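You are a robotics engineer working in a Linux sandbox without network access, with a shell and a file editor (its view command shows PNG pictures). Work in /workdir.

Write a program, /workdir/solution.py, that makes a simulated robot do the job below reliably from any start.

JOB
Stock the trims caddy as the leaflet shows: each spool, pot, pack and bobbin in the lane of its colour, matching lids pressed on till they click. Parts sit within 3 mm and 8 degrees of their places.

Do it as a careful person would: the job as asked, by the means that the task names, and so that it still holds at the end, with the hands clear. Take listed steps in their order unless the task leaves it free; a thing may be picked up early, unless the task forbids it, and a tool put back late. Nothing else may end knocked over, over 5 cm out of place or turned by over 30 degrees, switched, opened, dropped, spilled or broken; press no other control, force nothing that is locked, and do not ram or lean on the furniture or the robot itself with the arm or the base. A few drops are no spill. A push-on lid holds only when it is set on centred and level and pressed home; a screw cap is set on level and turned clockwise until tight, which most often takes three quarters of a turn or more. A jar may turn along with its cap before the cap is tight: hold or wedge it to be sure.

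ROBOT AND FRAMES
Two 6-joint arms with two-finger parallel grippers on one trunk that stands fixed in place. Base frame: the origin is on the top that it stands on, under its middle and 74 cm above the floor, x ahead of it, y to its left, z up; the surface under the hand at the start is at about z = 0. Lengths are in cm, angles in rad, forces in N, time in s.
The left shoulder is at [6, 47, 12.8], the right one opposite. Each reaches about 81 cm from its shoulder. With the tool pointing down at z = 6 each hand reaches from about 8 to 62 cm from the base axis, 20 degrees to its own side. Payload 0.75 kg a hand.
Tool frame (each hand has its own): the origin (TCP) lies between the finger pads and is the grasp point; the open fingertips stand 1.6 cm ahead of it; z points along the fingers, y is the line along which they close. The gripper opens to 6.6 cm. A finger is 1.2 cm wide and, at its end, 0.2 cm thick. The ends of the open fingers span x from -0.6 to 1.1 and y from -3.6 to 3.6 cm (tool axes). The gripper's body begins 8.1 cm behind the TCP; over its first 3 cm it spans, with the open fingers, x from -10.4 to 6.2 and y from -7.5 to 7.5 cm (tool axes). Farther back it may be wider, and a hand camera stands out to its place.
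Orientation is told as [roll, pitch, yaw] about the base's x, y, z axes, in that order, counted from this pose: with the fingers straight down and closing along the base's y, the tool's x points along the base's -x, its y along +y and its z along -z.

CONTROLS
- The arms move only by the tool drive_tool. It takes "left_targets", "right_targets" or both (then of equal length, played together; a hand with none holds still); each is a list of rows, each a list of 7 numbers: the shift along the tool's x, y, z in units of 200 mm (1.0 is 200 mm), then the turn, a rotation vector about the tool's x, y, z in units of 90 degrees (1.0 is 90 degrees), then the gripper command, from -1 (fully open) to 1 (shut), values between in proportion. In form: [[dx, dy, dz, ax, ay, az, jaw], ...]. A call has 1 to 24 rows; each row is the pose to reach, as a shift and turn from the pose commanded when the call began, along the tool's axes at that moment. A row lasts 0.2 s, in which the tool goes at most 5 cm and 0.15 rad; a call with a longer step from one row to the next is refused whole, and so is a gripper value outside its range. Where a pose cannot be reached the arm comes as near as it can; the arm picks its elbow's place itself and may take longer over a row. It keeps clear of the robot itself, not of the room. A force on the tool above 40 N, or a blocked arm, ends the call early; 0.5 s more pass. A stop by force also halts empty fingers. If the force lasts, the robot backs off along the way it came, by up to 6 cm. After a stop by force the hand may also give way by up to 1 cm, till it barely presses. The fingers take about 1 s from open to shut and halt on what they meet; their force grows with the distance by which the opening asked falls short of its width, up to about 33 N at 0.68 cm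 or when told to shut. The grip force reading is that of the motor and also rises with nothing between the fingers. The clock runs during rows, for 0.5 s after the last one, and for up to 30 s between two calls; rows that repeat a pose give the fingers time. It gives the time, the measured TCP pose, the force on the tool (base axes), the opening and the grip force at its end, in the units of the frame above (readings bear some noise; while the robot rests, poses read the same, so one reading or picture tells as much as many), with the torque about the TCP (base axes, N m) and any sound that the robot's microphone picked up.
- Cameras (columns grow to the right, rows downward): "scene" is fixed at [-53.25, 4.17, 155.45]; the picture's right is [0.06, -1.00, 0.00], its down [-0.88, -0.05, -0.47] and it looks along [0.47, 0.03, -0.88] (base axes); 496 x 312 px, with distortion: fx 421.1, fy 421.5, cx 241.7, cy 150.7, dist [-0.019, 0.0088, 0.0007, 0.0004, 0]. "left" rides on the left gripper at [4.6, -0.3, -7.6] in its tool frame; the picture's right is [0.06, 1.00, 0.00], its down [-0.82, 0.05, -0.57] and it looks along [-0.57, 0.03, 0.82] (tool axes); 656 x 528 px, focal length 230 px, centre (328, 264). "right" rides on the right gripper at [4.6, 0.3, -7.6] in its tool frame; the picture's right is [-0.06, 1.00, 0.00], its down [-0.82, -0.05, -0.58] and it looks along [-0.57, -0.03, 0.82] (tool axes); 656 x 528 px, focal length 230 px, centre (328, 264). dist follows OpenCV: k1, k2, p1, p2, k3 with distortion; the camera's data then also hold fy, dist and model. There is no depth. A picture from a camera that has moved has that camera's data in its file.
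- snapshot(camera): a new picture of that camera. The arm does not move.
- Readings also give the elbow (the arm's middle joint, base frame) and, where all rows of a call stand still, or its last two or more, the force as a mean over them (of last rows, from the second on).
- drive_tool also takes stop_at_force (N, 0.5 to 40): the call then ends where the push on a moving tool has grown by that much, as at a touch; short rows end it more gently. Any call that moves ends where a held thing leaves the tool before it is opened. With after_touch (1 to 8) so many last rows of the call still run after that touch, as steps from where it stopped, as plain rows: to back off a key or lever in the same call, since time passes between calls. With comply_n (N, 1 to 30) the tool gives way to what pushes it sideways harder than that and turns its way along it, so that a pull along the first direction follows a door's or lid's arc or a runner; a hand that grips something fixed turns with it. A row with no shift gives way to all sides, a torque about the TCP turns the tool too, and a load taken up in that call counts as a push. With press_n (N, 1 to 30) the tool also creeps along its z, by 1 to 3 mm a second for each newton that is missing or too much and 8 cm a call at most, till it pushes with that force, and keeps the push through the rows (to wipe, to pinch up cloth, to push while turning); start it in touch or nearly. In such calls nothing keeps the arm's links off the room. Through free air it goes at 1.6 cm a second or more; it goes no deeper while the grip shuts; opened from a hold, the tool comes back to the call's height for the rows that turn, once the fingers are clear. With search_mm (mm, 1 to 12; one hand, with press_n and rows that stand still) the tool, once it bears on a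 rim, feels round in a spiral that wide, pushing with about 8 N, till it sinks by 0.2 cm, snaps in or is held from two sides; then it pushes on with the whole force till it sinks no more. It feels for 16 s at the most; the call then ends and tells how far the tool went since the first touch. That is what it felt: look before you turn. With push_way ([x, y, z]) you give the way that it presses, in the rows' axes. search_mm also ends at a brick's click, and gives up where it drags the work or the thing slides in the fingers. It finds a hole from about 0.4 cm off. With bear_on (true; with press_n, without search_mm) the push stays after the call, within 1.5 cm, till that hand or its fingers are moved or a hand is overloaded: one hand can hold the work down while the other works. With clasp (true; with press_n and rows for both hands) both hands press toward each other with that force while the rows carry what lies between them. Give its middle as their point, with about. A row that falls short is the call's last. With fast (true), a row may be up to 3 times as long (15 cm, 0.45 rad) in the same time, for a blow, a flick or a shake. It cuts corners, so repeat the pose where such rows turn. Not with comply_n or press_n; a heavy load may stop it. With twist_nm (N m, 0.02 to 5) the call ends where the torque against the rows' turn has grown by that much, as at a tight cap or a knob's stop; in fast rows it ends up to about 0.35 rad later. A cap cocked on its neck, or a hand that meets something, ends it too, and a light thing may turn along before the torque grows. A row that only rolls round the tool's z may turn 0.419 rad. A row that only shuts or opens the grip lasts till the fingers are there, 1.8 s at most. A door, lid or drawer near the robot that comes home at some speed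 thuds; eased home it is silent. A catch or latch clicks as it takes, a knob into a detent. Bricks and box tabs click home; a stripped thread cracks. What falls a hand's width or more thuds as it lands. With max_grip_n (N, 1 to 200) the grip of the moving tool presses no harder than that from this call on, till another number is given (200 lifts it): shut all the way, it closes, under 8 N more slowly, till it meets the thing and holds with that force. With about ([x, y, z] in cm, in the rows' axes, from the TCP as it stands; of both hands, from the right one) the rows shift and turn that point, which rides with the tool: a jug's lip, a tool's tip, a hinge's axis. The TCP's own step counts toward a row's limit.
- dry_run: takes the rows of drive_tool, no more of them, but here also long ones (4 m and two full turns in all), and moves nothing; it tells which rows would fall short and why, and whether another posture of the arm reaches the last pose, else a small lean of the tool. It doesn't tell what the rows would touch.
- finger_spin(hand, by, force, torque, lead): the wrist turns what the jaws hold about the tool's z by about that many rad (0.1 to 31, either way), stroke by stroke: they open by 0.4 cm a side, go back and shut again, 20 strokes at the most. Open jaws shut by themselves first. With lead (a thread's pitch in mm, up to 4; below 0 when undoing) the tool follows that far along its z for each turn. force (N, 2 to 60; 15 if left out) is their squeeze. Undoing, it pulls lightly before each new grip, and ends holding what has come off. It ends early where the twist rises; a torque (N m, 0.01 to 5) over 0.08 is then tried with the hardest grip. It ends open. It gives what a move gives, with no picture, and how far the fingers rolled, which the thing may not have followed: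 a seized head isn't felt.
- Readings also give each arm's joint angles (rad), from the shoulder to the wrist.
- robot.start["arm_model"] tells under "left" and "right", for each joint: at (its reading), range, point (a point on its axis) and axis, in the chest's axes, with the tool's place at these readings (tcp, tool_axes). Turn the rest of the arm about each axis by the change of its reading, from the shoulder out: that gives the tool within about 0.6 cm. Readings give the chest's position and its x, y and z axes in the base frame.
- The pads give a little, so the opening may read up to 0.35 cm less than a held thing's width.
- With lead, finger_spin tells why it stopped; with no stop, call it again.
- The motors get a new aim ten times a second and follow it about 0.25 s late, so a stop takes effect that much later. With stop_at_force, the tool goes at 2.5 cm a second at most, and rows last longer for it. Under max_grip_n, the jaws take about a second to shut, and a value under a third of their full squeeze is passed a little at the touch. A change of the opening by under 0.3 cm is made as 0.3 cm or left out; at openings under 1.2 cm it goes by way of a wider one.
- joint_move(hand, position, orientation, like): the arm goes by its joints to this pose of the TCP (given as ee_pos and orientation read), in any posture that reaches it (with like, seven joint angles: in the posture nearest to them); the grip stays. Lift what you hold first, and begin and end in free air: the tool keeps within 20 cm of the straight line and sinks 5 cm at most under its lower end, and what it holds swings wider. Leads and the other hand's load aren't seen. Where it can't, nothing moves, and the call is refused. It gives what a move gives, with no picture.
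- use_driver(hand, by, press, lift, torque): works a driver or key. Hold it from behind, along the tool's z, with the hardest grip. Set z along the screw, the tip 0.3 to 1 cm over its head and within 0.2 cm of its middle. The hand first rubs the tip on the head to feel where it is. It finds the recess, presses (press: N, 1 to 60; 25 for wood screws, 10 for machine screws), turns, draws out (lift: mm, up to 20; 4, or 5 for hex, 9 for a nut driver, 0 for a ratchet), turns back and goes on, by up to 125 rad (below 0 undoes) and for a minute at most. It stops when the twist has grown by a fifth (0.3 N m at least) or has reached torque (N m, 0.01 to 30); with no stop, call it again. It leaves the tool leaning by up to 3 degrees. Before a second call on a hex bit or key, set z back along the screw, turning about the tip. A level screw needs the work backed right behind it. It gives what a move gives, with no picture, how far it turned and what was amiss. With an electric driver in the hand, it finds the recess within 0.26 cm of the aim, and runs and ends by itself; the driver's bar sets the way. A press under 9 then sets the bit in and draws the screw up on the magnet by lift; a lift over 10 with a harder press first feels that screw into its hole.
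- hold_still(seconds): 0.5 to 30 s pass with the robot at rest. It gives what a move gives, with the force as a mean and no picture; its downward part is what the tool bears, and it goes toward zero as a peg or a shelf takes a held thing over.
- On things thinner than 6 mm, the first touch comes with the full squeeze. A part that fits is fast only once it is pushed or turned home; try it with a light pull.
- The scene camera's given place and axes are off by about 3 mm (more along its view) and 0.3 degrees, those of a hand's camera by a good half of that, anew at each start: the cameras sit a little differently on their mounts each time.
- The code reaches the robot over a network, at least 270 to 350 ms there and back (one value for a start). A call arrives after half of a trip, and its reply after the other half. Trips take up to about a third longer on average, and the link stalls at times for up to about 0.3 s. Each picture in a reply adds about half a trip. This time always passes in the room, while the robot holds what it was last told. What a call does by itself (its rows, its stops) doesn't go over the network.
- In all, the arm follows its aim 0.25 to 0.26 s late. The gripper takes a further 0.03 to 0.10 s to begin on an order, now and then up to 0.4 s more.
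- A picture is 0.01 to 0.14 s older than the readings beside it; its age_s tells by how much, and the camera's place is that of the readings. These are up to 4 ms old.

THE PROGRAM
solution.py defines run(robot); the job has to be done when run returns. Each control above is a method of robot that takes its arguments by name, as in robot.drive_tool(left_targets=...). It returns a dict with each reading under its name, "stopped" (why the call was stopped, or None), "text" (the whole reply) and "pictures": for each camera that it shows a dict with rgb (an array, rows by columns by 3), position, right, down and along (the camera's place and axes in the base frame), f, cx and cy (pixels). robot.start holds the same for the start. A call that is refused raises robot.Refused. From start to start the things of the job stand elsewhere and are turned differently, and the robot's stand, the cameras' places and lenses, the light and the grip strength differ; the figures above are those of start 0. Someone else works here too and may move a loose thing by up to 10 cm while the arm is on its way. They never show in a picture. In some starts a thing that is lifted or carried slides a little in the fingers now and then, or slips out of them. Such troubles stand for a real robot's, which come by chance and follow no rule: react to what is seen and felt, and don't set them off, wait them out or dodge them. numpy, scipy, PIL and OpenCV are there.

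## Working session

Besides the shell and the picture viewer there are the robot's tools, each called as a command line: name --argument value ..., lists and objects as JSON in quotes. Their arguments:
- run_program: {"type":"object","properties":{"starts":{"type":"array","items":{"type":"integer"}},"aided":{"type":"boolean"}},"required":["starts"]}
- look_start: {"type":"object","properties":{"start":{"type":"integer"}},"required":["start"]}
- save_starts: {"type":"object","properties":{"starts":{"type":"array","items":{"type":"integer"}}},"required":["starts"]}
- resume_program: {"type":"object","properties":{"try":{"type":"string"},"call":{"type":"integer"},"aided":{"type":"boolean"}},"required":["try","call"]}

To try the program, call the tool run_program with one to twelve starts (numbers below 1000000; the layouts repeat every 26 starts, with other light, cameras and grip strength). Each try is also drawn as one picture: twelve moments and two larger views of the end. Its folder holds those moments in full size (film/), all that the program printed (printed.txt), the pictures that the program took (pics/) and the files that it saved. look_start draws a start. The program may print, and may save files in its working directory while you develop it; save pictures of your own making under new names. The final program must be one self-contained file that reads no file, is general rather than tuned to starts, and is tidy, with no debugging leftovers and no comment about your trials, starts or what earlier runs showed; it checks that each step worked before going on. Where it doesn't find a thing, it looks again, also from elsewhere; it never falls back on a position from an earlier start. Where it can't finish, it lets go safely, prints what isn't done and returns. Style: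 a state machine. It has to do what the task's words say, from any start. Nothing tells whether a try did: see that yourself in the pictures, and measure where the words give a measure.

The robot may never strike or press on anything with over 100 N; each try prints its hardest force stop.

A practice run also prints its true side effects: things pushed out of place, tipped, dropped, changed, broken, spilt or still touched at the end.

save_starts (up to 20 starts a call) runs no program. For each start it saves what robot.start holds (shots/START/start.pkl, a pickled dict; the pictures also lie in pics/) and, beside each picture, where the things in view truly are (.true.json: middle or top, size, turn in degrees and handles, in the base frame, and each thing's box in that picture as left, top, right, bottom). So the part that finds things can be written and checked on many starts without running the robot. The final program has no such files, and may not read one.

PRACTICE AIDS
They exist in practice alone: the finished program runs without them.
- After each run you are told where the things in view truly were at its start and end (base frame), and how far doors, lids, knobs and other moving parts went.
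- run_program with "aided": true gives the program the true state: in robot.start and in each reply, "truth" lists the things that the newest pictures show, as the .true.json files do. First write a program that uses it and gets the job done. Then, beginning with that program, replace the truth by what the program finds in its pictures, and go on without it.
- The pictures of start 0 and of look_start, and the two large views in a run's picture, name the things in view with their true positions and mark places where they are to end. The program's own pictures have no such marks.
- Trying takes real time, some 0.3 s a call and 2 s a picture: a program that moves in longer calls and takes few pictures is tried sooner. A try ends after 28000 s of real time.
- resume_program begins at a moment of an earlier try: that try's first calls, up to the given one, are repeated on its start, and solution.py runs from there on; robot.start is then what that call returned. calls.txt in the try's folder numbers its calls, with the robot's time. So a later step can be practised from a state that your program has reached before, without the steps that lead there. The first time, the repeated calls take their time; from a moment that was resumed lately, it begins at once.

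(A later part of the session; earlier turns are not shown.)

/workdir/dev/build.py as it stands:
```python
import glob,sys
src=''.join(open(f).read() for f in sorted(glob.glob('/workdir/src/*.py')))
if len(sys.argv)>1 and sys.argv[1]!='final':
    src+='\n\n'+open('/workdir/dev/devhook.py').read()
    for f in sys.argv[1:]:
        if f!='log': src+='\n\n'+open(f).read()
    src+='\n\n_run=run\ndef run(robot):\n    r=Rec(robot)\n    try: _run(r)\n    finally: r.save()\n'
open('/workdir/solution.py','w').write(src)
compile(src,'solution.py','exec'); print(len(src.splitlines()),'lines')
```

```bash
cd /workdir && (python dev/t_flip.py 022_start60 022_start58 023_start73 020_start34 020_start51 > /tmp/f1.txt 2>&1 &) ; python dev/t_flip.py 022_start54 021_start28 021_start39 021_start57; sleep 10; cat /tmp/f1.txt; (python dev/t_plan.py 0 1 3 4 6 > /tmp/f2.txt 2>&1 &); python dev/t_plan.py 9 15 17 22 24; sleep 10; cat /tmp/f2.txt
```

```text
[(('lid', False, False, False), 2), (('lid', False, False, True), 32), (('lid', True, True, False), 10), (('pot', False, False, False), 2), (('pot', False, False, True), 26)]
[(('lid', False, False, False), 2), (('lid', False, False, True), 50), (('lid', True, True, False), 6), (('pot', False, False, True), 32)]
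9 30 s wpac L1(10>0 at 42,36|90)L3(59>30); bspo L2(38>52 at 34,30|0)L0(0>0); pspo L3(21>45 at 14,-10|0)L0(10>10)
15 19 s ppac L2(3>10 at 28,24|90)R3(59>30)
17 31 s bpac L2(0>0 at 44,36|90)L3(59>30); ppac L1(0>0 at 34,36|90)L5(52>38); bspo L6(20>70 at 28,-22|0)R0(0>0)
22 17 s wpac L1(0>0 at 16,28|90)R6(52>38)
24 13 s wpac L0(0>0 at 14,-6|0)R0(0>0)
0 10 s 
1 18 s bbob R1(0>0 at 16,-14|0)L4(19>19); wspo R2(38>52 at 28,-18|0)R0(0>0)
3 24 s bpac L1(0>0 at 12,16|90)L5(52>38)
4 14 s wspo L2(38>52 at 12,14|0)R1(19>19)
6 10 s 
```

```bash
cd /workdir && PLAN=1 timeout 570 python dev/t_astray.py 021_start28 021_start39 021_start57 022_start54 022_start58 022_start60 lid pot all 2>&1 | tail -50
```

```text
281 240 black pot tilt 30 -> 29 err [ 0.  -0.1 -0.1] sup 0.00/0/0 plan 0 seat
281 268 pink pot tilt 106 MISS
281 293 white pot tilt 33 -> 32 err [ 0.  -0.1 -0. ] sup 0.00/0/0 plan 0 seat
281 356 black lid tilt 0 -> 0 err [-0.1 -0.  -0. ] sup 0.77/250/2 plan 0 seat
281 596 pink lid tilt 180 -> 179 err [-0.   0.  -0.1] sup 0.00/0/0 plan 6 90
281 605 pink lid tilt 180 -> 179 err [-0.  -0.  -0.1] sup 0.00/0/0 plan 4 90
391 251 pink pot tilt 47 -> 46 err [-0.1  0.  -0. ] sup 0.00/0/0 plan 0 seat
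391 374 black lid tilt 14 -> 14 err [-0.   0.1 -0.1] sup 0.00/0/0 plan 0 seat
391 399 white lid tilt 180 MISS
391 449 white lid tilt 180 -> 179 err [-0.1  0.   0. ] sup 0.65/287/2 plan 1 90
391 480 white lid tilt 180 MISS
391 517 white lid tilt 180 MISS
391 527 white lid tilt 180 -> 180 err [ 0.1 -0.2 -0.1] sup 0.72/598/4 plan 6 180
571 340 black lid tilt 180 -> 179 err [-0.   0.  -0.1] sup 0.00/0/0 plan 7 90
571 587 white lid tilt 180 -> 179 err [ 0. -0.  0.] sup 0.00/0/0 plan 1 90
571 596 pink lid tilt 180 -> 179 err [-0.1 -0.1 -0. ] sup 0.00/0/0 plan 6 180
571 642 pink lid tilt 180 -> 179 err [-0.1 -0.  -0. ] sup 0.00/0/0 plan 3 90
571 1094 pink lid tilt 180 -> 179 err [-0.1  0.  -0. ] sup 0.00/0/0 plan 2 90
542 296 pink pot tilt 45 -> 44 err [-0.  0. -0.] sup 0.00/0/0 plan 2 seat
542 371 black lid tilt 180 -> 178 err [ 0.1  0.1 -0.1] sup 0.00/0/0 plan 5 90
542 380 white lid tilt 0 -> 0 err [-0.1  0.1  0.1] sup 0.75/557/4 plan 0 seat
542 455 pink lid tilt 180 -> 179 err [-0.1  0.   0. ] sup 0.00/0/0 plan 6 180
542 510 pink lid tilt 180 -> 179 err [0.  0.1 0.1] sup 0.82/720/4 plan 4 90
542 581 white lid tilt 124 -> 123 err [-0.  0.  0.] sup 0.00/0/0 plan 1 90
542 613 white lid tilt 180 -> 179 err [0.  0.1 0.1] sup 0.79/721/4 plan 5 90
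582 305 white pot tilt 34 -> 33 err [ 0.  -0.1 -0. ] sup 0.00/0/0 plan 0 seat
582 359 black lid tilt 0 -> 0 err [ 0.1  0.  -0. ] sup 0.76/528/4 plan 0 seat
582 439 pink lid tilt 180 -> 179 err [ 0. -0.  0.] sup 0.00/0/0 plan 4 90
582 516 white lid tilt 180 -> 179 err [ 0. -0. -0.] sup 0.00/0/0 plan 6 180
602 352 black lid tilt 130 -> 129 err [-0. -0. -0.] sup 0.00/0/0 plan 1 90
602 425 pink lid tilt 180 -> 179 err [ 0.  -0.1  0. ] sup 0.00/0/0 plan 4 90
602 505 white lid tilt 165 MISS
27 of 32
```

```bash
cd /workdir && SRC=/workdir/bak/src_v6 timeout 570 python dev/t_astray.py 021_start39 022_start60 lid 2>&1 | tail; grep -n -A22 "^\[39[0-9] .*seek white lid" runs/021_start39/trace.txt | cut -c1-150 | grep -v Caddy | head -20;  grep -n -A22 "^\[49[0-9] .*seek white lid" runs/022_start60/trace.txt | cut -c1-150 | grep -v Caddy | head -20
```

```text
391 399 white lid tilt 180 MISS
391 480 white lid tilt 180 MISS
391 517 white lid tilt 180 MISS
602 505 white lid tilt 165 MISS
5 of 9
410:[391 832s] seek white lid true at [12.4, -9.3, 0.5]|180
419-   seated? pink pot [393, 395, 397, 399] False true seat [-0.1 -0.   0.8]|47
420-   seated? black lid [393, 395, 397, 399] False true seat [-0.3 -0.1  0.5]|14
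421-   seated? white lid [393, 395, 397, 399] False true at [12.4, -9.3, 0.5]|180
422-[399 845s] choose  true at [12.4, -9.3, 0.5]|180
423-[399 845s] approach black pack true at [47.7, 29.9, 2.9]|0
424-   plan left cost 0.7 lean 10 grip [0.51 0.   2.23] 10 rest None
426-   track #402 0.90/78 [-0.6  1.3  1.8  0.  -0.2 -0.2]
427-   track #404 0.92/156 [-0.3 -0.1  0.8  0.2  0.5  0. ]
428-[404 861s] grasp  
429-      slide #406 z 5.27 [-0.7 -0.1  0.7] [-0.4 -0.2  2.4] gap 3.0
430-   held #410 0.84/54 [ 0.8  0.2  0.6 -0.1  0.3  0.1] true at [47.5, 30.0, 8.3]|0
431-[410 871s] carry  
432-   held #413 0.70/54 [-0.   0.  -0.1  0.1  0.   0. ] true seat [-0.2 -0.1  7.9]|1
498:[495 1072s] seek white lid true at [29.7, -5.1, 1.3]|165
507-   seated? white lid [497, 500, 503, 505] False true at [29.7, -5.1, 1.3]|165
512-   rummage 4 False true at [29.7, -5.1, 1.3]|165
513-   found white lid 0.77 [29.88 -5.26  1.37] 166 true at [29.7, -5.1, 1.3]|165
514-[505 1094s] choose  true at [29.7, -5.1, 1.3]|165
515-[505 1094s] approach white lid true at [29.7, -5.1, 1.3]|165
516-   plan right cost 4.5 lean 19 grip [-0.9   0.   -0.88] 150 rest (array([ 32., -22.,   3.]), 90)
518-   track #507 0.70/175 [ 0.2  0.   0.6  0.3 -0.4 -0.2]
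519->>> white lid: it lies the other way up
520-[507 1113s] recover  
```

```bash
cd /workdir && python dev/build.py log && rm -rf bak/src_v7 && cp -r src bak/src_v7 && df -h /workdir | tail -1
```

```text
2296 lines
/dev/vda        252G  8.5G   73G  11% /
```

run_program --starts '[61,73,62,64,66,68,70,71,74,75,76,77]' --aided true

```text
start 61: the program ran to its end; ended at 1132 s after 568 calls; force stops 0; side effects: none; picture: runs/024_start61/film.png
truly, at the start (base frame, cm): trims caddy middle [33.2, 0.1, 2.9], turned -92.0 degrees; black trims spool middle [53.4, 27.6, 1.7], turned -93.0 degrees; black hook tape pack middle [35.7, 31.2, 2.9], turned -72.0 degrees; black plastic bobbin middle [18.2, -29.8, 0.5], turned 96.0 degrees; pink trims spool middle [31.5, 14.5, 2.8], turned -174.0 degrees; pink ring pot middle [42.6, -17.4, 2.5], turned 173.0 degrees; pink hook tape pack middle [24.8, 28.4, 2.9], turned 174.0 degrees; pink plastic bobbin middle [23.9, -22.5, 1.3], turned 154.0 degrees; white trims spool middle [25.3, 21.4, 3.7], turned -48.0 degrees; white ring pot middle [47.0, -25.2, 2.5], turned -18.0 degrees; white hook tape pack middle [33.6, 43.5, 1.4], turned 143.0 degrees; white plastic bobbin middle [23.3, -36.6, 1.3], turned 141.0 degrees; black pot lid middle [36.3, -28.0, 1.3], turned 89.0 degrees; pink pot lid middle [36.1, -35.2, 1.3], turned 89.0 degrees; white pot lid middle [36.4, -20.8, 1.3], turned 89.0 degrees; pot board middle [36.3, -28.0, 0.4], turned -91.0 degrees
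truly, at the end (base frame, cm): trims caddy middle [33.2, 0.3, 2.9], turned -92.0 degrees; black trims spool middle [41.0, 8.2, 4.7], turned -34.0 degrees; black ring pot middle [34.2, 8.5, 3.5], turned -154.0 degrees; black hook tape pack middle [29.0, 8.6, 3.9], turned -92.0 degrees; black plastic bobbin middle [25.1, 8.8, 2.3], turned -113.0 degrees; pink trims spool middle [40.7, 0.0, 4.7], turned 134.0 degrees; pink ring pot middle [34.0, 0.3, 3.5], turned -167.0 degrees; pink hook tape pack middle [28.7, 0.4, 3.9], turned 88.0 degrees; pink plastic bobbin middle [24.8, 0.6, 2.3], turned 114.0 degrees; white trims spool middle [40.5, -8.2, 4.7], turned -18.0 degrees; white ring pot middle [33.7, -8.0, 3.5], turned -4.0 degrees; white hook tape pack middle [28.4, -7.7, 3.9], turned -92.0 degrees; white plastic bobbin middle [24.6, -7.7, 2.3], turned 116.0 degrees; black pot lid middle [34.2, 8.5, 4.9], turned 99.0 degrees; pink pot lid middle [34.0, 0.3, 4.9], turned 119.0 degrees; white pot lid middle [33.7, -8.0, 4.9], turned 102.0 degrees
The caddy is stocked.

start 73: the program ran to its end; ended at 1070 s after 526 calls; force stops 0; side effects: none; picture: runs/024_start73/film.png
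truly, at the start (base frame, cm): trims caddy middle [27.6, 0.6, 2.9], turned 3.0 degrees; black ring pot middle [47.7, -33.7, 2.5], turned -173.0 degrees; black hook tape pack middle [42.8, 43.7, 2.1], turned -154.0 degrees; black plastic bobbin middle [23.3, -36.4, 1.3], turned -49.0 degrees; pink trims spool middle [42.7, 19.8, 3.7], turned 173.0 degrees; pink ring pot middle [38.7, -17.7, 2.5], turned -88.0 degrees; pink hook tape pack middle [28.1, 43.7, 1.1], turned -24.0 degrees; pink plastic bobbin middle [24.7, -16.0, 0.9], turned 159.0 degrees; white trims spool middle [29.5, 16.2, 2.9], turned -137.0 degrees; white ring pot middle [44.0, -28.0, 2.5], turned 90.0 degrees; white hook tape pack middle [25.6, 27.7, 2.9], turned -173.0 degrees; white plastic bobbin middle [26.2, -26.1, 1.3], turned -33.0 degrees; black pot lid middle [33.7, -28.6, 1.3], turned -145.0 degrees; pink pot lid middle [34.9, -38.1, 1.3], turned 120.0 degrees; white pot lid middle [32.2, -18.6, 1.3], turned 105.0 degrees; pot board middle [35.5, -28.0, 0.4], turned -90.0 degrees
truly, at the end (base frame, cm): trims caddy middle [27.6, 0.6, 2.9], turned 3.0 degrees; black trims spool middle [19.0, 7.7, 4.7], turned -25.0 degrees; black ring pot middle [19.3, 1.0, 3.5], turned -93.0 degrees; black hook tape pack middle [19.7, -4.4, 3.9], turned -177.0 degrees; black plastic bobbin middle [19.9, -8.1, 2.3], turned 6.0 degrees; pink trims spool middle [27.3, 8.2, 4.7], turned 156.0 degrees; pink ring pot middle [27.6, 1.5, 3.5], turned -62.0 degrees; pink hook tape pack middle [27.9, -3.9, 3.9], turned -177.0 degrees; pink plastic bobbin middle [28.1, -7.7, 2.3], turned 138.0 degrees; white trims spool middle [35.4, 8.5, 4.7], turned -139.0 degrees; white ring pot middle [35.8, 1.9,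 3.5], turned 108.0 degrees; white hook tape pack middle [36.0, -3.5, 3.9], turned -176.0 degrees; white plastic bobbin middle [36.3, -7.3, 2.3], turned -3.0 degrees; black pot lid middle [19.3, 1.0, 4.9], turned -94.0 degrees; pink pot lid middle [27.6, 1.5, 4.9], turned 163.0 degrees; white pot lid middle [35.8, 1.9, 5.1], turned 118.0 degrees
white pot: it is not where it was
The caddy is stocked.

start 62: the program ran to its end; ended at 1152 s after 580 calls; force stops 0; side effects: none; picture: runs/024_start62/film.png
truly, at the start (base frame, cm): trims caddy middle [35.0, 8.4, 2.9], turned -85.0 degrees; black trims spool middle [49.9, 23.9, 1.7], turned -176.0 degrees; black ring pot middle [24.5, -10.8, 2.5], turned 65.0 degrees; black hook tape pack middle [28.4, 26.7, 2.6], turned 109.0 degrees; pink trims spool middle [45.0, 37.0, 3.7], turned -9.0 degrees; pink ring pot middle [43.6, -12.1, 2.5], turned 93.0 degrees; pink hook tape pack middle [31.0, 34.0, 2.9], turned -110.0 degrees; pink plastic bobbin middle [31.9, -16.4, 1.3], turned 93.0 degrees; white trims spool middle [37.2, 44.2, 3.7], turned 31.0 degrees; white ring pot middle [43.2, -24.6, 2.5], turned -137.0 degrees; white hook tape pack middle [26.6, 42.9, 2.9], turned -56.0 degrees; white plastic bobbin middle [23.2, -24.2, 1.3], turned -9.0 degrees; black pot lid middle [37.2, -16.6, 1.3], turned -172.0 degrees; pink pot lid middle [34.3, -27.8, 1.3], turned 123.0 degrees; white pot lid middle [35.5, -10.8, 1.3], turned 90.0 degrees; pot board middle [35.5, -18.0, 0.4], turned -90.0 degrees
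truly, at the end (base frame, cm): trims caddy middle [35.0, 8.4, 2.9], turned -85.0 degrees; black trims spool middle [41.8, 17.3, 4.7], turned -53.0 degrees; black ring pot middle [35.2, 16.6, 3.5], turned 97.0 degrees; black hook tape pack middle [29.8, 16.2, 3.9], turned 95.0 degrees; black plastic bobbin middle [26.0, 15.9, 2.3], turned 95.0 degrees; pink trims spool middle [42.5, 9.0, 4.7], turned -42.0 degrees; pink ring pot middle [35.9, 8.5, 3.5], turned 113.0 degrees; pink hook tape pack middle [30.4, 8.1, 3.9], turned -86.0 degrees; pink plastic bobbin middle [26.6, 7.7, 2.3], turned 66.0 degrees; white trims spool middle [43.2, 0.9, 4.7], turned -29.0 degrees; white ring pot middle [36.5, 0.3, 3.5], turned -104.0 degrees; white hook tape pack middle [31.2, -0.2, 3.9], turned -85.0 degrees; white plastic bobbin middle [27.3, -0.4, 2.3], turned -49.0 degrees; black pot lid middle [35.2, 16.6, 4.9], turned -114.0 degrees; pink pot lid middle [35.9, 8.5, 4.9], turned 108.0 degrees; white pot lid middle [36.5, 0.3, 4.9], turned 109.0 degrees
white bobbin: the fingers did not close on it
pink pack: it does not go in
The caddy is stocked.

start 64: the program ran to its end; ended at 1092 s after 544 calls; force stops 0; side effects: none; picture: runs/024_start64/film.png
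truly, at the start (base frame, cm): trims caddy middle [30.6, 2.1, 2.9], turned 166.0 degrees; black trims spool middle [53.1, 31.0, 1.7], turned 76.0 degrees; black ring pot middle [42.1, -32.8, 2.5], turned -94.0 degrees; black hook tape pack middle [46.1, 20.6, 2.9], turned 156.0 degrees; pink trims spool middle [37.2, 21.7, 3.7], turned -156.0 degrees; pink ring pot middle [43.0, -19.3, 2.5], turned -27.0 degrees; pink hook tape pack middle [32.3, 36.8, 2.9], turned -24.0 degrees; pink plastic bobbin middle [21.1, -21.8, 1.0], turned 165.0 degrees; white trims spool middle [45.6, 45.1, 1.7], turned 177.0 degrees; white ring pot middle [45.5, -26.7, 2.5], turned -77.0 degrees; white hook tape pack middle [27.9, 29.9, 2.9], turned 8.0 degrees; white plastic bobbin middle [23.8, -29.4, 1.3], turned -160.0 degrees; black pot lid middle [35.5, -28.0, 1.3], turned 90.0 degrees; pink pot lid middle [35.7, -37.4, 1.3], turned 135.0 degrees; white pot lid middle [31.4, -17.1, 1.3], turned -169.0 degrees; pot board middle [35.5, -28.0, 0.4], turned -90.0 degrees
truly, at the end (base frame, cm): trims caddy middle [30.6, 2.1, 2.9], turned 166.0 degrees; black trims spool middle [36.7, -7.2, 4.7], turned 114.0 degrees; black ring pot middle [38.3, -0.6, 3.5], turned -61.0 degrees; black hook tape pack middle [39.6, 4.5, 3.9], turned 166.0 degrees; black plastic bobbin middle [40.6, 8.3, 2.3], turned -45.0 degrees; pink trims spool middle [28.8, -5.2, 4.7], turned 168.0 degrees; pink ring pot middle [30.5, 1.4, 3.5], turned -6.0 degrees; pink hook tape pack middle [31.8, 6.6, 3.9], turned -14.0 degrees; pink plastic bobbin middle [32.7, 10.3, 2.3], turned 66.0 degrees; white trims spool middle [20.8, -3.1, 4.7], turned 112.0 degrees; white ring pot middle [22.4, 3.3, 3.5], turned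 -23.0 degrees; white hook tape pack middle [23.8, 8.6, 3.9], turned -14.0 degrees; white plastic bobbin middle [24.7, 12.3, 2.3], turned -74.0 degrees; black pot lid middle [38.3, -0.6, 4.9], turned 125.0 degrees; pink pot lid middle [30.5, 1.4, 4.9], turned -177.0 degrees; white pot lid middle [22.4, 3.3, 4.9], turned -141.0 degrees
The caddy is stocked.

start 66: the program ran to its end; ended at 1218 s after 590 calls; force stops 0; side effects: none; picture: runs/024_start66/film.png
truly, at the start (base frame, cm): trims caddy middle [33.6, -0.6, 2.9], turned -92.0 degrees; black trims spool middle [28.2, 16.5, 2.9], turned 59.0 degrees; black ring pot middle [47.4, -35.8, 2.5], turned 128.0 degrees; black hook tape pack middle [46.3, 25.9, 2.9], turned -40.0 degrees; black plastic bobbin middle [30.9, -40.1, 0.9], turned -160.0 degrees; pink trims spool middle [43.7, 17.3, 2.9], turned -93.0 degrees; pink ring pot middle [44.7, -18.3, 2.5], turned 1.0 degrees; pink hook tape pack middle [31.9, 29.6, 2.9], turned 104.0 degrees; pink plastic bobbin middle [28.0, -18.1, 1.3], turned -53.0 degrees; white trims spool middle [48.0, 33.1, 3.7], turned 166.0 degrees; white ring pot middle [46.6, -26.1, 2.5], turned -16.0 degrees; white hook tape pack middle [28.9, 38.1, 2.9], turned 157.0 degrees; white plastic bobbin middle [17.2, -28.5, 0.5], turned 121.0 degrees; black pot lid middle [30.3, -28.0, 1.3], turned 160.0 degrees; pink pot lid middle [39.1, -36.9, 1.3], turned 17.0 degrees; white pot lid middle [35.5, -17.9, 1.3], turned 153.0 degrees
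truly, at the end (base frame, cm): trims caddy middle [33.6, -0.6, 2.9], turned -92.0 degrees; black trims spool middle [41.4, 7.4, 4.7], turned 68.0 degrees; black ring pot middle [34.6, 7.6, 3.5], turned -175.0 degrees; black hook tape pack middle [29.4, 7.7, 3.9], turned -92.0 degrees; black plastic bobbin middle [25.5, 7.9, 2.3], turned -61.0 degrees; pink trims spool middle [41.2, -0.9, 4.7], turned -113.0 degrees; pink ring pot middle [34.4, -0.5, 3.5], turned 29.0 degrees; pink hook tape pack middle [29.0, -0.5, 3.9], turned 88.0 degrees; pink plastic bobbin middle [25.2, -0.3, 2.3], turned -97.0 degrees; white trims spool middle [40.9, -9.0, 4.7], turned 156.0 degrees; white ring pot middle [34.2, -8.7, 3.5], turned 45.0 degrees; white hook tape pack middle [28.7, -8.7, 3.9], turned -92.0 degrees; white plastic bobbin middle [25.0, -8.5, 2.3], turned 84.0 degrees; black pot lid middle [34.6, 7.6, 4.9], turned -145.0 degrees; pink pot lid middle [34.4, -0.5, 4.9], turned 62.0 degrees; white pot lid middle [34.2, -8.7, 4.9], turned 164.0 degrees
white pot: stopped in row 5 (right hand): the held thing left the tool
The caddy is stocked.

start 68: the program ran to its end; ended at 896 s after 459 calls; force stops 0; side effects: none; picture: runs/024_start68/film.png
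truly, at the start (base frame, cm): trims caddy middle [24.3, -0.3, 2.9], turned 1.0 degrees; black trims spool middle [35.3, 15.6, 2.9], turned -26.0 degrees; black ring pot middle [33.6, -40.1, 2.2], turned 2.0 degrees; black hook tape pack middle [34.5, 40.7, 2.9], turned -114.0 degrees; black plastic bobbin middle [14.6, -30.8, 0.5], turned 135.0 degrees; pink trims spool middle [44.5, 15.3, 2.9], turned -121.0 degrees; pink ring pot middle [43.5, -17.6, 2.5], turned -140.0 degrees; pink hook tape pack middle [28.8, 24.5, 2.9], turned -119.0 degrees; pink plastic bobbin middle [29.2, -19.4, 1.3], turned 40.0 degrees; white trims spool middle [26.8, 14.5, 1.7], turned -18.0 degrees; white ring pot middle [48.6, -36.4, 2.5], turned 115.0 degrees; white hook tape pack middle [25.6, 33.4, 2.9], turned 86.0 degrees; white plastic bobbin middle [27.9, -38.2, 1.3], turned 165.0 degrees; black pot lid middle [21.4, -24.6, 1.2], turned 172.0 degrees; pink pot lid middle [33.2, -31.1, 1.3], turned 169.0 degrees; white pot lid middle [36.2, -24.3, 1.3], turned -14.0 degrees
truly, at the end (base frame, cm): trims caddy middle [24.3, -0.3, 2.9], turned 1.0 degrees; black trims spool middle [16.0, 7.1, 4.7], turned -58.0 degrees; black ring pot middle [16.2, 0.5, 3.5], turned 90.0 degrees; black hook tape pack middle [16.2, -5.0, 3.9], turned -179.0 degrees; black plastic bobbin middle [16.3, -8.9, 2.3], turned 147.0 degrees; pink trims spool middle [24.3, 7.2, 4.7], turned -136.0 degrees; pink ring pot middle [24.3, 0.5, 3.5], turned -96.0 degrees; pink hook tape pack middle [24.3, -4.8, 3.9], turned -179.0 degrees; pink plastic bobbin middle [24.5, -8.7, 2.3], turned 65.0 degrees; white trims spool middle [32.5, 7.3, 4.7], turned 36.0 degrees; white ring pot middle [32.5, 0.6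, 3.5], turned 162.0 degrees; white hook tape pack middle [32.6, -4.8, 3.9], turned 1.0 degrees; white plastic bobbin middle [32.7, -8.6, 2.3], turned -141.0 degrees; black pot lid middle [16.2, 0.5, 4.9], turned -132.0 degrees; pink pot lid middle [24.3, 0.5, 4.9], turned -139.0 degrees; white pot lid middle [32.5, 0.6, 4.9], turned 5.0 degrees
The caddy is stocked.

start 70: the program ran to its end; ended at 1026 s after 524 calls; force stops 0; side effects: none; picture: runs/024_start70/film.png
truly, at the start (base frame, cm): trims caddy middle [31.7, 5.5, 2.9], turned -91.0 degrees; black trims spool middle [46.2, 20.1, 2.9], turned -133.0 degrees; black ring pot middle [46.6, -35.2, 2.2], turned -34.0 degrees; black hook tape pack middle [23.9, 23.7, 2.9], turned -122.0 degrees; black plastic bobbin middle [15.0, -29.1, 0.5], turned 143.0 degrees; pink trims spool middle [38.2, 31.8, 3.7], turned 82.0 degrees; pink ring pot middle [42.8, -15.4, 2.5], turned -123.0 degrees; pink hook tape pack middle [25.1, 33.4, 2.9], turned -176.0 degrees; pink plastic bobbin middle [21.4, -18.6, 1.1], turned -50.0 degrees; white trims spool middle [33.1, 42.6, 3.7], turned -156.0 degrees; white ring pot middle [48.0, -22.5, 2.5], turned 100.0 degrees; white hook tape pack middle [23.4, 42.8, 2.9], turned -156.0 degrees; white plastic bobbin middle [28.4, -31.5, 1.3], turned 60.0 degrees; black pot lid middle [35.4, -21.7, 1.3], turned -145.0 degrees; pink pot lid middle [35.4, -34.4, 1.3], turned -124.0 degrees; white pot lid middle [34.9, -13.1, 1.3], turned 35.0 degrees
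truly, at the end (base frame, cm): trims caddy middle [31.6, 5.3, 2.9], turned -91.0 degrees; black trims spool middle [39.2, 13.5, 4.7], turned -148.0 degrees; black ring pot middle [32.4, 13.5, 3.5], turned 66.0 degrees; black hook tape pack middle [27.1, 13.5, 3.9], turned -91.0 degrees; black plastic bobbin middle [23.3, 13.6, 2.3], turned 8.0 degrees; pink trims spool middle [39.2, 5.3, 4.7], turned 58.0 degrees; pink ring pot middle [32.4, 5.3, 3.5], turned -96.0 degrees; pink hook tape pack middle [27.0, 5.4, 3.9], turned 89.0 degrees; pink plastic bobbin middle [23.2, 5.5, 2.3], turned 154.0 degrees; white trims spool middle [39.1, -3.0, 4.7], turned 107.0 degrees; white ring pot middle [32.3, -2.8, 3.5], turned 127.0 degrees; white hook tape pack middle [26.9, -2.8, 3.9], turned 89.0 degrees; white plastic bobbin middle [23.1, -2.8, 2.3], turned 39.0 degrees; black pot lid middle [32.4, 13.5, 4.9], turned -82.0 degrees; pink pot lid middle [32.4, 5.3, 4.9], turned -85.0 degrees; white pot lid middle [32.3, -2.8, 4.9], turned 46.0 degrees
The caddy is stocked.

start 71: the program ran to its end; ended at 948 s after 484 calls; force stops 0; side effects: none; picture: runs/024_start71/film.png
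truly, at the start (base frame, cm): trims caddy middle [24.7, -1.2, 2.9], turned -1.0 degrees; black trims spool middle [34.8, 27.8, 3.7], turned 108.0 degrees; black ring pot middle [35.8, -26.7, 2.5], turned 13.0 degrees; black hook tape pack middle [37.0, 20.7, 2.9], turned 31.0 degrees; black plastic bobbin middle [24.3, -30.9, 1.3], turned -151.0 degrees; pink trims spool middle [45.6, 44.3, 2.9], turned -14.0 degrees; pink ring pot middle [44.0, -20.8, 2.5], turned 90.0 degrees; pink hook tape pack middle [29.1, 24.0, 2.9], turned -61.0 degrees; pink plastic bobbin middle [23.5, -20.0, 1.3], turned 76.0 degrees; white trims spool middle [49.7, 28.0, 3.7], turned -61.0 degrees; white ring pot middle [46.6, -31.3, 2.5], turned 149.0 degrees; white hook tape pack middle [24.1, 40.0, 2.9], turned 38.0 degrees; white plastic bobbin middle [13.0, -28.4, 0.5], turned 152.0 degrees; black pot lid middle [29.4, -23.5, 1.3], turned -106.0 degrees; pink pot lid middle [38.3, -37.2, 1.3], turned -136.0 degrees; white pot lid middle [31.2, -16.6, 1.2], turned 178.0 degrees
truly, at the end (base frame, cm): trims caddy middle [24.7, -1.2, 2.9], turned -1.0 degrees; black trims spool middle [16.7, 6.5, 4.7], turned 60.0 degrees; black ring pot middle [16.5, -0.2, 3.5], turned 46.0 degrees; black hook tape pack middle [16.5, -5.6, 3.9], turned -1.0 degrees; pink trims spool middle [24.9, 6.3, 4.7], turned -70.0 degrees; pink ring pot middle [24.8, -0.4, 3.5], turned 133.0 degrees; pink hook tape pack middle [24.6, -5.9, 3.9], turned -1.0 degrees; pink plastic bobbin middle [24.6, -9.6, 2.3], turned 92.0 degrees; white trims spool middle [33.0, 6.2, 4.7], turned -99.0 degrees; white ring pot middle [32.9, -0.7, 3.5], turned -178.0 degrees; white hook tape pack middle [32.9, -6.1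, 3.9], turned 179.0 degrees; white plastic bobbin middle [32.8, -9.8, 2.3], turned 157.0 degrees; black pot lid middle [16.5, -0.2, 4.9], turned -92.0 degrees; pink pot lid middle [24.8, -0.4, 4.9], turned -83.0 degrees; white pot lid middle [32.9, -0.7, 4.9], turned 168.0 degrees; pink sleep shorts middle [33.9, 56.0, 3.2], its own corners (two of the hem, then the upper outer ends) [[37.9, 60.8, 0.1], [26.9, 58.9, 0.1], [25.2, 61.1, 2.5], [38.2, 65.1, 0.5]], the middle of its top edge [25.4, 56.8, 4.5], 19% lying open
black lid: it is not where it was
The caddy is stocked.

start 74: the program ran to its end; ended at 987 s after 507 calls; force stops 0; side effects: none; picture: runs/024_start74/film.png
truly, at the start (base frame, cm): trims caddy middle [26.0, -0.2, 2.9], turned 1.0 degrees; black trims spool middle [26.3, 20.6, 3.7], turned -164.0 degrees; black ring pot middle [41.3, -28.9, 2.5], turned -60.0 degrees; black hook tape pack middle [43.7, 15.0, 2.1], turned 123.0 degrees; black plastic bobbin middle [17.0, -34.6, 0.5], turned 108.0 degrees; pink trims spool middle [44.5, 43.1, 2.9], turned 95.0 degrees; pink ring pot middle [43.9, -21.8, 2.5], turned 91.0 degrees; pink hook tape pack middle [24.1, 27.3, 2.9], turned -161.0 degrees; pink plastic bobbin middle [45.7, -16.9, 0.9], turned 179.0 degrees; white trims spool middle [33.9, 36.0, 3.7], turned 60.0 degrees; white ring pot middle [37.4, -37.7, 2.5], turned -176.0 degrees; white hook tape pack middle [24.9, 44.0, 0.9], turned 145.0 degrees; white plastic bobbin middle [21.3, -28.2, 1.0], turned 155.0 degrees; pink pot lid middle [21.5, -18.8, 1.0], turned 77.0 degrees; white pot lid middle [36.4, -17.8, 1.2], turned -58.0 degrees; spool board middle [35.5, 29.5, 0.4], turned -90.0 degrees
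truly, at the end (base frame, cm): trims caddy middle [26.0, -0.2, 2.9], turned 1.0 degrees; black trims spool middle [17.7, 7.1, 4.7], turned 168.0 degrees; black ring pot middle [17.8, 0.6, 3.5], turned -16.0 degrees; black hook tape pack middle [18.0, -5.0, 3.9], turned -179.0 degrees; black plastic bobbin middle [18.0, -8.7, 2.3], turned 156.0 degrees; pink trims spool middle [25.9, 7.3, 4.7], turned 53.0 degrees; pink ring pot middle [26.0, 0.7, 3.5], turned 123.0 degrees; pink hook tape pack middle [26.0, -4.7, 3.9], turned -179.0 degrees; pink plastic bobbin middle [26.1, -8.6, 2.3], turned 165.0 degrees; white trims spool middle [34.1, 7.5, 4.7], turned 28.0 degrees; white ring pot middle [34.2, 0.7, 3.5], turned -136.0 degrees; white hook tape pack middle [34.3, -4.7, 3.9], turned -179.0 degrees; white plastic bobbin middle [34.3, -8.4, 2.3], turned -122.0 degrees; black pot lid middle [17.8, 0.6, 4.9], turned -19.0 degrees; pink pot lid middle [26.0, 0.7, 4.9], turned 9.0 degrees; white pot lid middle [34.2, 0.7, 4.9], turned -66.0 degrees
white pot: it is not where it was
pink spool: stopped in row 5 (left hand): the held thing left the tool
The caddy is stocked.

start 75: the program ran to its end; ended at 1154 s after 553 calls; force stops 0; side effects: none; picture: runs/024_start75/film.png
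truly, at the start (base frame, cm): trims caddy middle [33.2, 0.8, 2.9], turned -173.0 degrees; black trims spool middle [26.9, 13.7, 2.5], turned 180.0 degrees; black ring pot middle [45.8, -38.2, 2.5], turned -124.0 degrees; black hook tape pack middle [38.9, 37.7, 2.9], turned 19.0 degrees; black plastic bobbin middle [23.5, -37.1, 1.3], turned -66.0 degrees; pink trims spool middle [49.0, 28.9, 3.7], turned -125.0 degrees; pink ring pot middle [43.4, -19.3, 2.5], turned 28.0 degrees; pink hook tape pack middle [28.9, 29.3, 2.9], turned -176.0 degrees; pink plastic bobbin middle [30.4, -28.4, 1.3], turned 104.0 degrees; white trims spool middle [25.7, 22.0, 3.7], turned 175.0 degrees; white ring pot middle [44.0, -29.4, 2.5], turned 86.0 degrees; white hook tape pack middle [27.0, 34.0, 2.9], turned -92.0 degrees; white plastic bobbin middle [22.4, -28.5, 1.3], turned 68.0 degrees; black pot lid middle [38.7, -38.7, 1.3], turned -90.0 degrees; pink pot lid middle [32.5, -38.4, 1.3], turned 71.0 degrees; white pot lid middle [35.3, -19.2, 1.3], turned -58.0 degrees
truly, at the end (base frame, cm): trims caddy middle [33.2, 0.8, 2.9], turned -174.0 degrees; black trims spool middle [42.2, -5.7, 4.7], turned 32.0 degrees; black ring pot middle [41.4, 0.9, 3.5], turned -89.0 degrees; black hook tape pack middle [40.9, 6.3, 3.9], turned 6.0 degrees; black plastic bobbin middle [40.4, 10.0, 2.3], turned 8.0 degrees; pink trims spool middle [34.1, -6.7, 4.7], turned -163.0 degrees; pink ring pot middle [33.3, 0.1, 3.5], turned 54.0 degrees; pink hook tape pack middle [32.7, 5.4, 3.9], turned -173.0 degrees; pink plastic bobbin middle [32.3, 9.1, 2.3], turned 114.0 degrees; white trims spool middle [25.9, -7.6, 4.7], turned 149.0 degrees; white ring pot middle [25.2, -0.8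, 3.5], turned 130.0 degrees; white hook tape pack middle [24.6, 4.4, 3.9], turned -174.0 degrees; white plastic bobbin middle [24.1, 8.2, 2.3], turned 80.0 degrees; black pot lid middle [41.4, 0.9, 5.1], turned -51.0 degrees; pink pot lid middle [33.3, 0.1, 4.9], turned 104.0 degrees; white pot lid middle [25.2, -0.8, 4.9], turned -40.0 degrees
truly, parts that move: brown carton back bottom flap turns from 90 (shut) to 0 (open) degrees: 0 at the start, 0 to 0 on the way, 0 at the end
The caddy is stocked.

start 76: the program ran to its end; ended at 943 s after 488 calls; force stops 0; side effects: none; picture: runs/024_start76/film.png
truly, at the start (base frame, cm): trims caddy middle [34.3, -9.0, 2.9], turned -82.0 degrees; black trims spool middle [48.6, 34.7, 1.7], turned -8.0 degrees; black ring pot middle [44.0, -45.2, 2.5], turned 90.0 degrees; black hook tape pack middle [39.7, 13.7, 2.9], turned -107.0 degrees; black plastic bobbin middle [25.0, -49.7, 1.0], turned 34.0 degrees; pink trims spool middle [25.9, 11.6, 3.7], turned 163.0 degrees; pink ring pot middle [37.9, -33.5, 2.5], turned -98.0 degrees; pink hook tape pack middle [23.9, 18.2, 2.9], turned -165.0 degrees; pink plastic bobbin middle [27.8, -33.5, 1.3], turned 53.0 degrees; white trims spool middle [32.3, 10.1, 3.7], turned -144.0 degrees; white ring pot middle [44.7, -39.1, 2.5], turned -74.0 degrees; white hook tape pack middle [31.9, 24.8, 2.9], turned -53.0 degrees; white plastic bobbin middle [28.9, -39.6, 1.3], turned -169.0 degrees; black pot lid middle [34.4, -42.2, 1.3], turned -27.0 degrees; pink pot lid middle [37.5, -49.5, 1.2], turned -155.0 degrees; white pot lid middle [34.9, -26.4, 1.2], turned -3.0 degrees
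truly, at the end (base frame, cm): trims caddy middle [34.3, -9.1, 2.9], turned -81.0 degrees; black trims spool middle [40.6, 0.1, 4.7], turned -72.0 degrees; black ring pot middle [33.8, -0.9, 3.5], turned 101.0 degrees; black hook tape pack middle [28.6, -1.7, 3.9], turned -81.0 degrees; black plastic bobbin middle [24.8, -2.2, 2.3], turned 144.0 degrees; pink trims spool middle [41.8, -7.9, 4.7], turned 125.0 degrees; pink ring pot middle [35.2, -8.9, 3.5], turned -70.0 degrees; pink hook tape pack middle [29.8, -9.8, 3.9], turned 99.0 degrees; pink plastic bobbin middle [26.0, -10.3, 2.3], turned 53.0 degrees; white trims spool middle [43.0, -16.1, 4.7], turned -171.0 degrees; white ring pot middle [36.4, -17.0, 3.5], turned -45.0 degrees; white hook tape pack middle [31.0, -17.9, 3.9], turned -81.0 degrees; white plastic bobbin middle [27.3, -18.4, 2.3], turned -164.0 degrees; black pot lid middle [33.8, -0.9, 4.9], turned 17.0 degrees; pink pot lid middle [35.2, -8.9, 4.9], turned -19.0 degrees; white pot lid middle [36.4, -17.0, 4.9], turned -46.0 degrees
The caddy is stocked.

start 77: the program ran to its end; ended at 1071 s after 551 calls; force stops 0; side effects: none; picture: runs/024_start77/film.png
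truly, at the start (base frame, cm): trims caddy middle [23.6, 2.3, 2.9], turned 178.0 degrees; black trims spool middle [47.6, 44.1, 1.7], turned -3.0 degrees; black ring pot middle [44.0, -35.2, 2.5], turned 90.0 degrees; black hook tape pack middle [34.1, 31.3, 2.9], turned 151.0 degrees; black plastic bobbin middle [24.1, -38.0, 1.3], turned 69.0 degrees; pink trims spool middle [23.9, 19.3, 3.7], turned 32.0 degrees; pink ring pot middle [44.0, -20.8, 2.5], turned 90.0 degrees; pink hook tape pack middle [26.5, 27.1, 2.9], turned 33.0 degrees; pink plastic bobbin middle [38.0, -35.3, 1.3], turned 131.0 degrees; white trims spool middle [48.4, 31.4, 3.7], turned -2.0 degrees; white ring pot middle [48.5, -27.8, 2.5], turned -77.0 degrees; white hook tape pack middle [23.8, 40.2, 2.9], turned -34.0 degrees; black pot lid middle [32.6, -27.0, 1.3], turned -41.0 degrees; pink pot lid middle [21.7, -24.1, 1.2], turned -16.0 degrees; white pot lid middle [43.9, -12.6, 0.5], turned -5.0 degrees; pot board middle [35.5, -28.0, 0.4], turned -90.0 degrees
truly, at the end (base frame, cm): trims caddy middle [23.6, 2.3, 2.9], turned 178.0 degrees; black trims spool middle [31.4, -5.6, 4.7], turned 133.0 degrees; black ring pot middle [31.7, 1.2, 3.5], turned 129.0 degrees; black hook tape pack middle [32.0, 6.5, 3.9], turned 178.0 degrees; black plastic bobbin middle [32.1, 10.4, 2.3], turned -49.0 degrees; pink trims spool middle [23.2, -5.2, 4.7], turned 19.0 degrees; pink ring pot middle [23.5, 1.5, 3.5], turned 124.0 degrees; pink hook tape pack middle [23.7, 6.8, 3.9], turned -2.0 degrees; pink plastic bobbin middle [23.9, 10.7, 2.3], turned -172.0 degrees; white trims spool middle [15.1, -4.8, 4.7], turned -57.0 degrees; white ring pot middle [15.4, 1.9, 3.5], turned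 -7.0 degrees; white hook tape pack middle [15.5, 7.3, 3.9], turned -2.0 degrees; white plastic bobbin middle [15.7, 10.9, 2.3], turned 36.0 degrees; black pot lid middle [31.7, 1.2, 4.9], turned -16.0 degrees; pink pot lid middle [23.5, 1.5, 4.9], turned -31.0 degrees; white pot lid middle [15.4, 1.9, 4.9], turned 38.0 degrees
The caddy is stocked.
```

```bash
cd /workdir; for rc in "023_start55 black" "023_start56 pink" "023_start61 black" "023_start69 white" "024_start73 white" "024_start75 black"; do set -- $rc; echo "== $1 $2"; grep -B22 ">>> $2 lid: in place" runs/$1/trace.txt | grep -v Caddy | tail -15 | cut -c1-140; done
```

```text
== 023_start55 black
   held #244 0.55/85 [-0.2  0.   0.2  0.   0.2  0. ] true seat [ 0.2 -0.   2.8]|1
      slide #245 z 8.57 [-0.5 -1.6 -2.7] [-2.7 -6.5 -1.9] gap 3.96
      slide #246 z 7.92 [0.6 0.7 2.9] [1.7 2.5 1.8] gap 3.96
      slide #247 z 7.27 [0.5 0.7 1.6] [0.7 2.2 1.4] gap 3.96
      slide #248 z 6.47 [-0.2 -0.4  2.5] [0.1 1.2 2.4] gap 3.96
      slide #249 z 6.15 [-0.1  0.4  2.7] [ 0.2 -0.7  1.2] gap 3.96
      PUSH (7, 13, 19) [ 0.2 -0.7  1.2]
      push #250 [-0.3 -0.3 -1.1] [ 1.7  4.4 15.9] False
      push #251 [-0.2 -0.4 -1.2] [-1.4 -3.6 16.5] False
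      push #252 [-0.4 -0.8 -1.4] [ 1.5  3.7 24.7] False
      push #253 [-0.4 -0.2 -0.8] [-1.9 -5.6  2.4] False
[253 521s] release  true seat [-0.   0.1  0.2]|0
   #254 drive_tool None snap
   seated? black lid [257] True true seat [-0.   0.1  0.2]|0
>>> black lid: in place
== 023_start56 pink
   held #264 0.57/93 [ 0.   0.  -0.1  0.1  0.1 -0. ] true seat [-0.   0.2  3. ]|0
      slide #265 z 8.56 [ 0.5 -0.8 -3.2] [5.3 9.2 0.8] gap 3.96
      slide #266 z 7.91 [-0.7 -0.1  0.1] [-1.2 -3.3  0. ] gap 3.96
      slide #267 z 7.26 [ 0.5  0.  -0.3] [1.9 2.2 1.1] gap 3.96
      slide #268 z 6.46 [ 0.1 -0.3  1. ] [-0.4 -0.4  1.9] gap 3.96
      slide #269 z 6.14 [-0.3  0.6  2.8] [-1.8 -2.3  3.8] gap 3.96
      PUSH (7, 13, 19) [-1.8 -2.3  3.8]
      push #270 [ 0.1  0.1 -0.3] [ 1.2  1.6 13.3] False
      push #271 [ 0.1  0.2 -0.4] [-2.  -4.3 18.2] False
      push #272 [ 0.   0.2 -0.5] [-1.2 -4.3 22.8] False
      push #273 [ 0.1  0.4 -0.1] [-2.9 -6.9  3. ] False
[273 548s] release  true seat [-0.  -0.1  0.1]|0
   #274 drive_tool None snap
   seated? pink lid [277] True true seat [-0.  -0.   0.2]|0
>>> pink lid: in place
== 023_start61 black
   held #288 0.62/84 [-0.1 -0.   0.1  0.1  0.1 -0. ] true seat [0.3 0.  2.5]|1
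      slide #289 z 8.60 [0.3 0.2 5.2] [1.5 1.1 1.8] gap 3.97
      slide #290 z 7.95 [-0.3 -0.3 -1.2] [0.9 1.6 1.9] gap 3.97
      slide #291 z 7.30 [ 1.  -0.1 -0. ] [-0.2  1.2  2.2] gap 3.97
      slide #292 z 6.50 [-0.2 -0.2 -0.2] [0.7 1.5 2.1] gap 3.97
      slide #293 z 6.18 [-0.   0.1  2.6] [-2.  -2.9  2.8] gap 3.97
      PUSH (7, 13, 19) [-2.  -2.9  2.8]
      push #294 [ 0.1 -0.1 -0.6] [-2.6 -4.6 10.4] False
      push #295 [-0.  -0.5 -0.8] [ 2.4  4.5 19.2] False
      push #296 [-0.5 -1.  -0.8] [ 4.1  9.  26.1] False
      push #297 [ 0.2  0.2 -0.5] [0.8 1.9 4. ] False
[297 597s] release  true seat [ 0.1 -0.1  0.2]|0
   #298 drive_tool None snap
   seated? black lid [301] True true seat [ 0.1 -0.1  0.2]|0
>>> black lid: in place
== 023_start69 white
   held #374 0.56/97 [-0.1  0.   0.2 -0.1  0.2 -0. ] true seat [-0.2 -0.2  3. ]|0
      slide #375 z 8.61 [ 1.1 -1.1 -4.9] [ 4.1 10.   0.2] gap 3.94
      slide #376 z 7.96 [-1.   1.3  1.4] [2.4 9.1 0. ] gap 3.94
      slide #377 z 7.31 [-0.  -0.8 -2.6] [-1.8  0.   3.6] gap 3.94
      slide #378 z 6.51 [-0.1  0.9  3.2] [0.9 1.  1.6] gap 3.94
      slide #379 z 6.19 [0.3 0.5 2.5] [1.4 3.2 8.5] gap 3.94
      PUSH (7, 13, 19) [1.4 3.2 8.5]
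      push #380 [-0.1  0.2 -0.2] [ 1.   4.  16.7] False
      push #381 [-0.2 -0.2 -0.4] [-1.1 -3.3 18.9] False
      push #382 [-0.2 -0.3 -0.6] [-2.3 -3.8 23. ] False
      push #383 [-0.1 -0.5 -0.1] [-0.5  0.   9. ] False
[383 749s] release  true seat [-0.1 -0.   0.1]|0
   #384 drive_tool None snap
   seated? white lid [387] True true seat [-0.1 -0.   0.2]|0
>>> white lid: in place
== 024_start73 white
   held #321 0.55/89 [-0.1 -0.   0.1  0.  -0.  -0. ] true seat [0.1 0.1 3.2]|1
      slide #322 z 8.66 [-0.6 -0.3 -0.1] [1.5 1.7 2. ] gap 3.93
      slide #323 z 8.01 [0.5 1.5 2.5] [0.5 1.2 2. ] gap 3.93
      slide #324 z 7.36 [-0.9  0.3 -1. ] [4.3 7.8 0.3] gap 3.93
      slide #325 z 6.56 [-0.3 -1.4 -1. ] [-0.6  0.5  2.9] gap 3.93
      slide #326 z 6.24 [0.6 0.1 2. ] [-4.4 -7.4  2.3] gap 3.93
      PUSH (7, 13, 19) [-4.4 -7.4  2.3]
      push #327 [-0.1  0.3 -0.3] [ 0.2 -0.7 12.4] False
      push #328 [-0.3  0.2 -0.8] [-0.7 -1.4 17.8] False
      push #329 [-0.3  0.2 -1. ] [ 1.5  3.1 24. ] False
      push #330 [-0.4  0.2 -0.3] [-2.8 -5.5  3.8] False
[330 681s] release  true seat [0.1 0.1 0.1]|0
   #331 drive_tool None snap
   seated? white lid [334] True true seat [0.1 0.1 0.2]|0
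>>> white lid: in place
== 024_start75 black
   held #268 0.54/90 [-0.2 -0.   0.2  0.1  0.3  0. ] true seat [-0.1 -0.1  2.9]|0
      slide #269 z 8.70 [ 0.3 -0.7 -0.3] [ 6.4  8.8 -0.2] gap 3.95
      slide #270 z 8.05 [ 0.4 -1.9 -5.7] [3.  3.4 0.7] gap 3.95
      slide #271 z 7.40 [0.5 0.7 5.2] [-4.8 -6.2 -2. ] gap 3.95
      slide #272 z 6.60 [1.  1.3 3.4] [4.5 6.8 7.4] gap 3.95
      slide #273 z 6.28 [1.1 1.3 6.4] [-1.5 -1.4  5.5] gap 3.95
      PUSH (7, 13, 19) [-1.5 -1.4  5.5]
      push #274 [-1.3 -1.6 -5.2] [ 1.   1.2 13.5] False
      push #275 [-1.5 -1.7 -5.4] [ 1.4  1.1 18.2] False
      push #276 [-1.7 -1.9 -5.7] [ 4.   5.4 23.6] False
      push #277 [-1.6 -1.9 -5. ] [-3.3 -4.1  2. ] False
[277 587s] release  true seat [0.1 0.  0.2]|0
   #278 drive_tool None snap
   seated? black lid [281] True true seat [ 0.  -0.   0.2]|0
>>> black lid: in place
```

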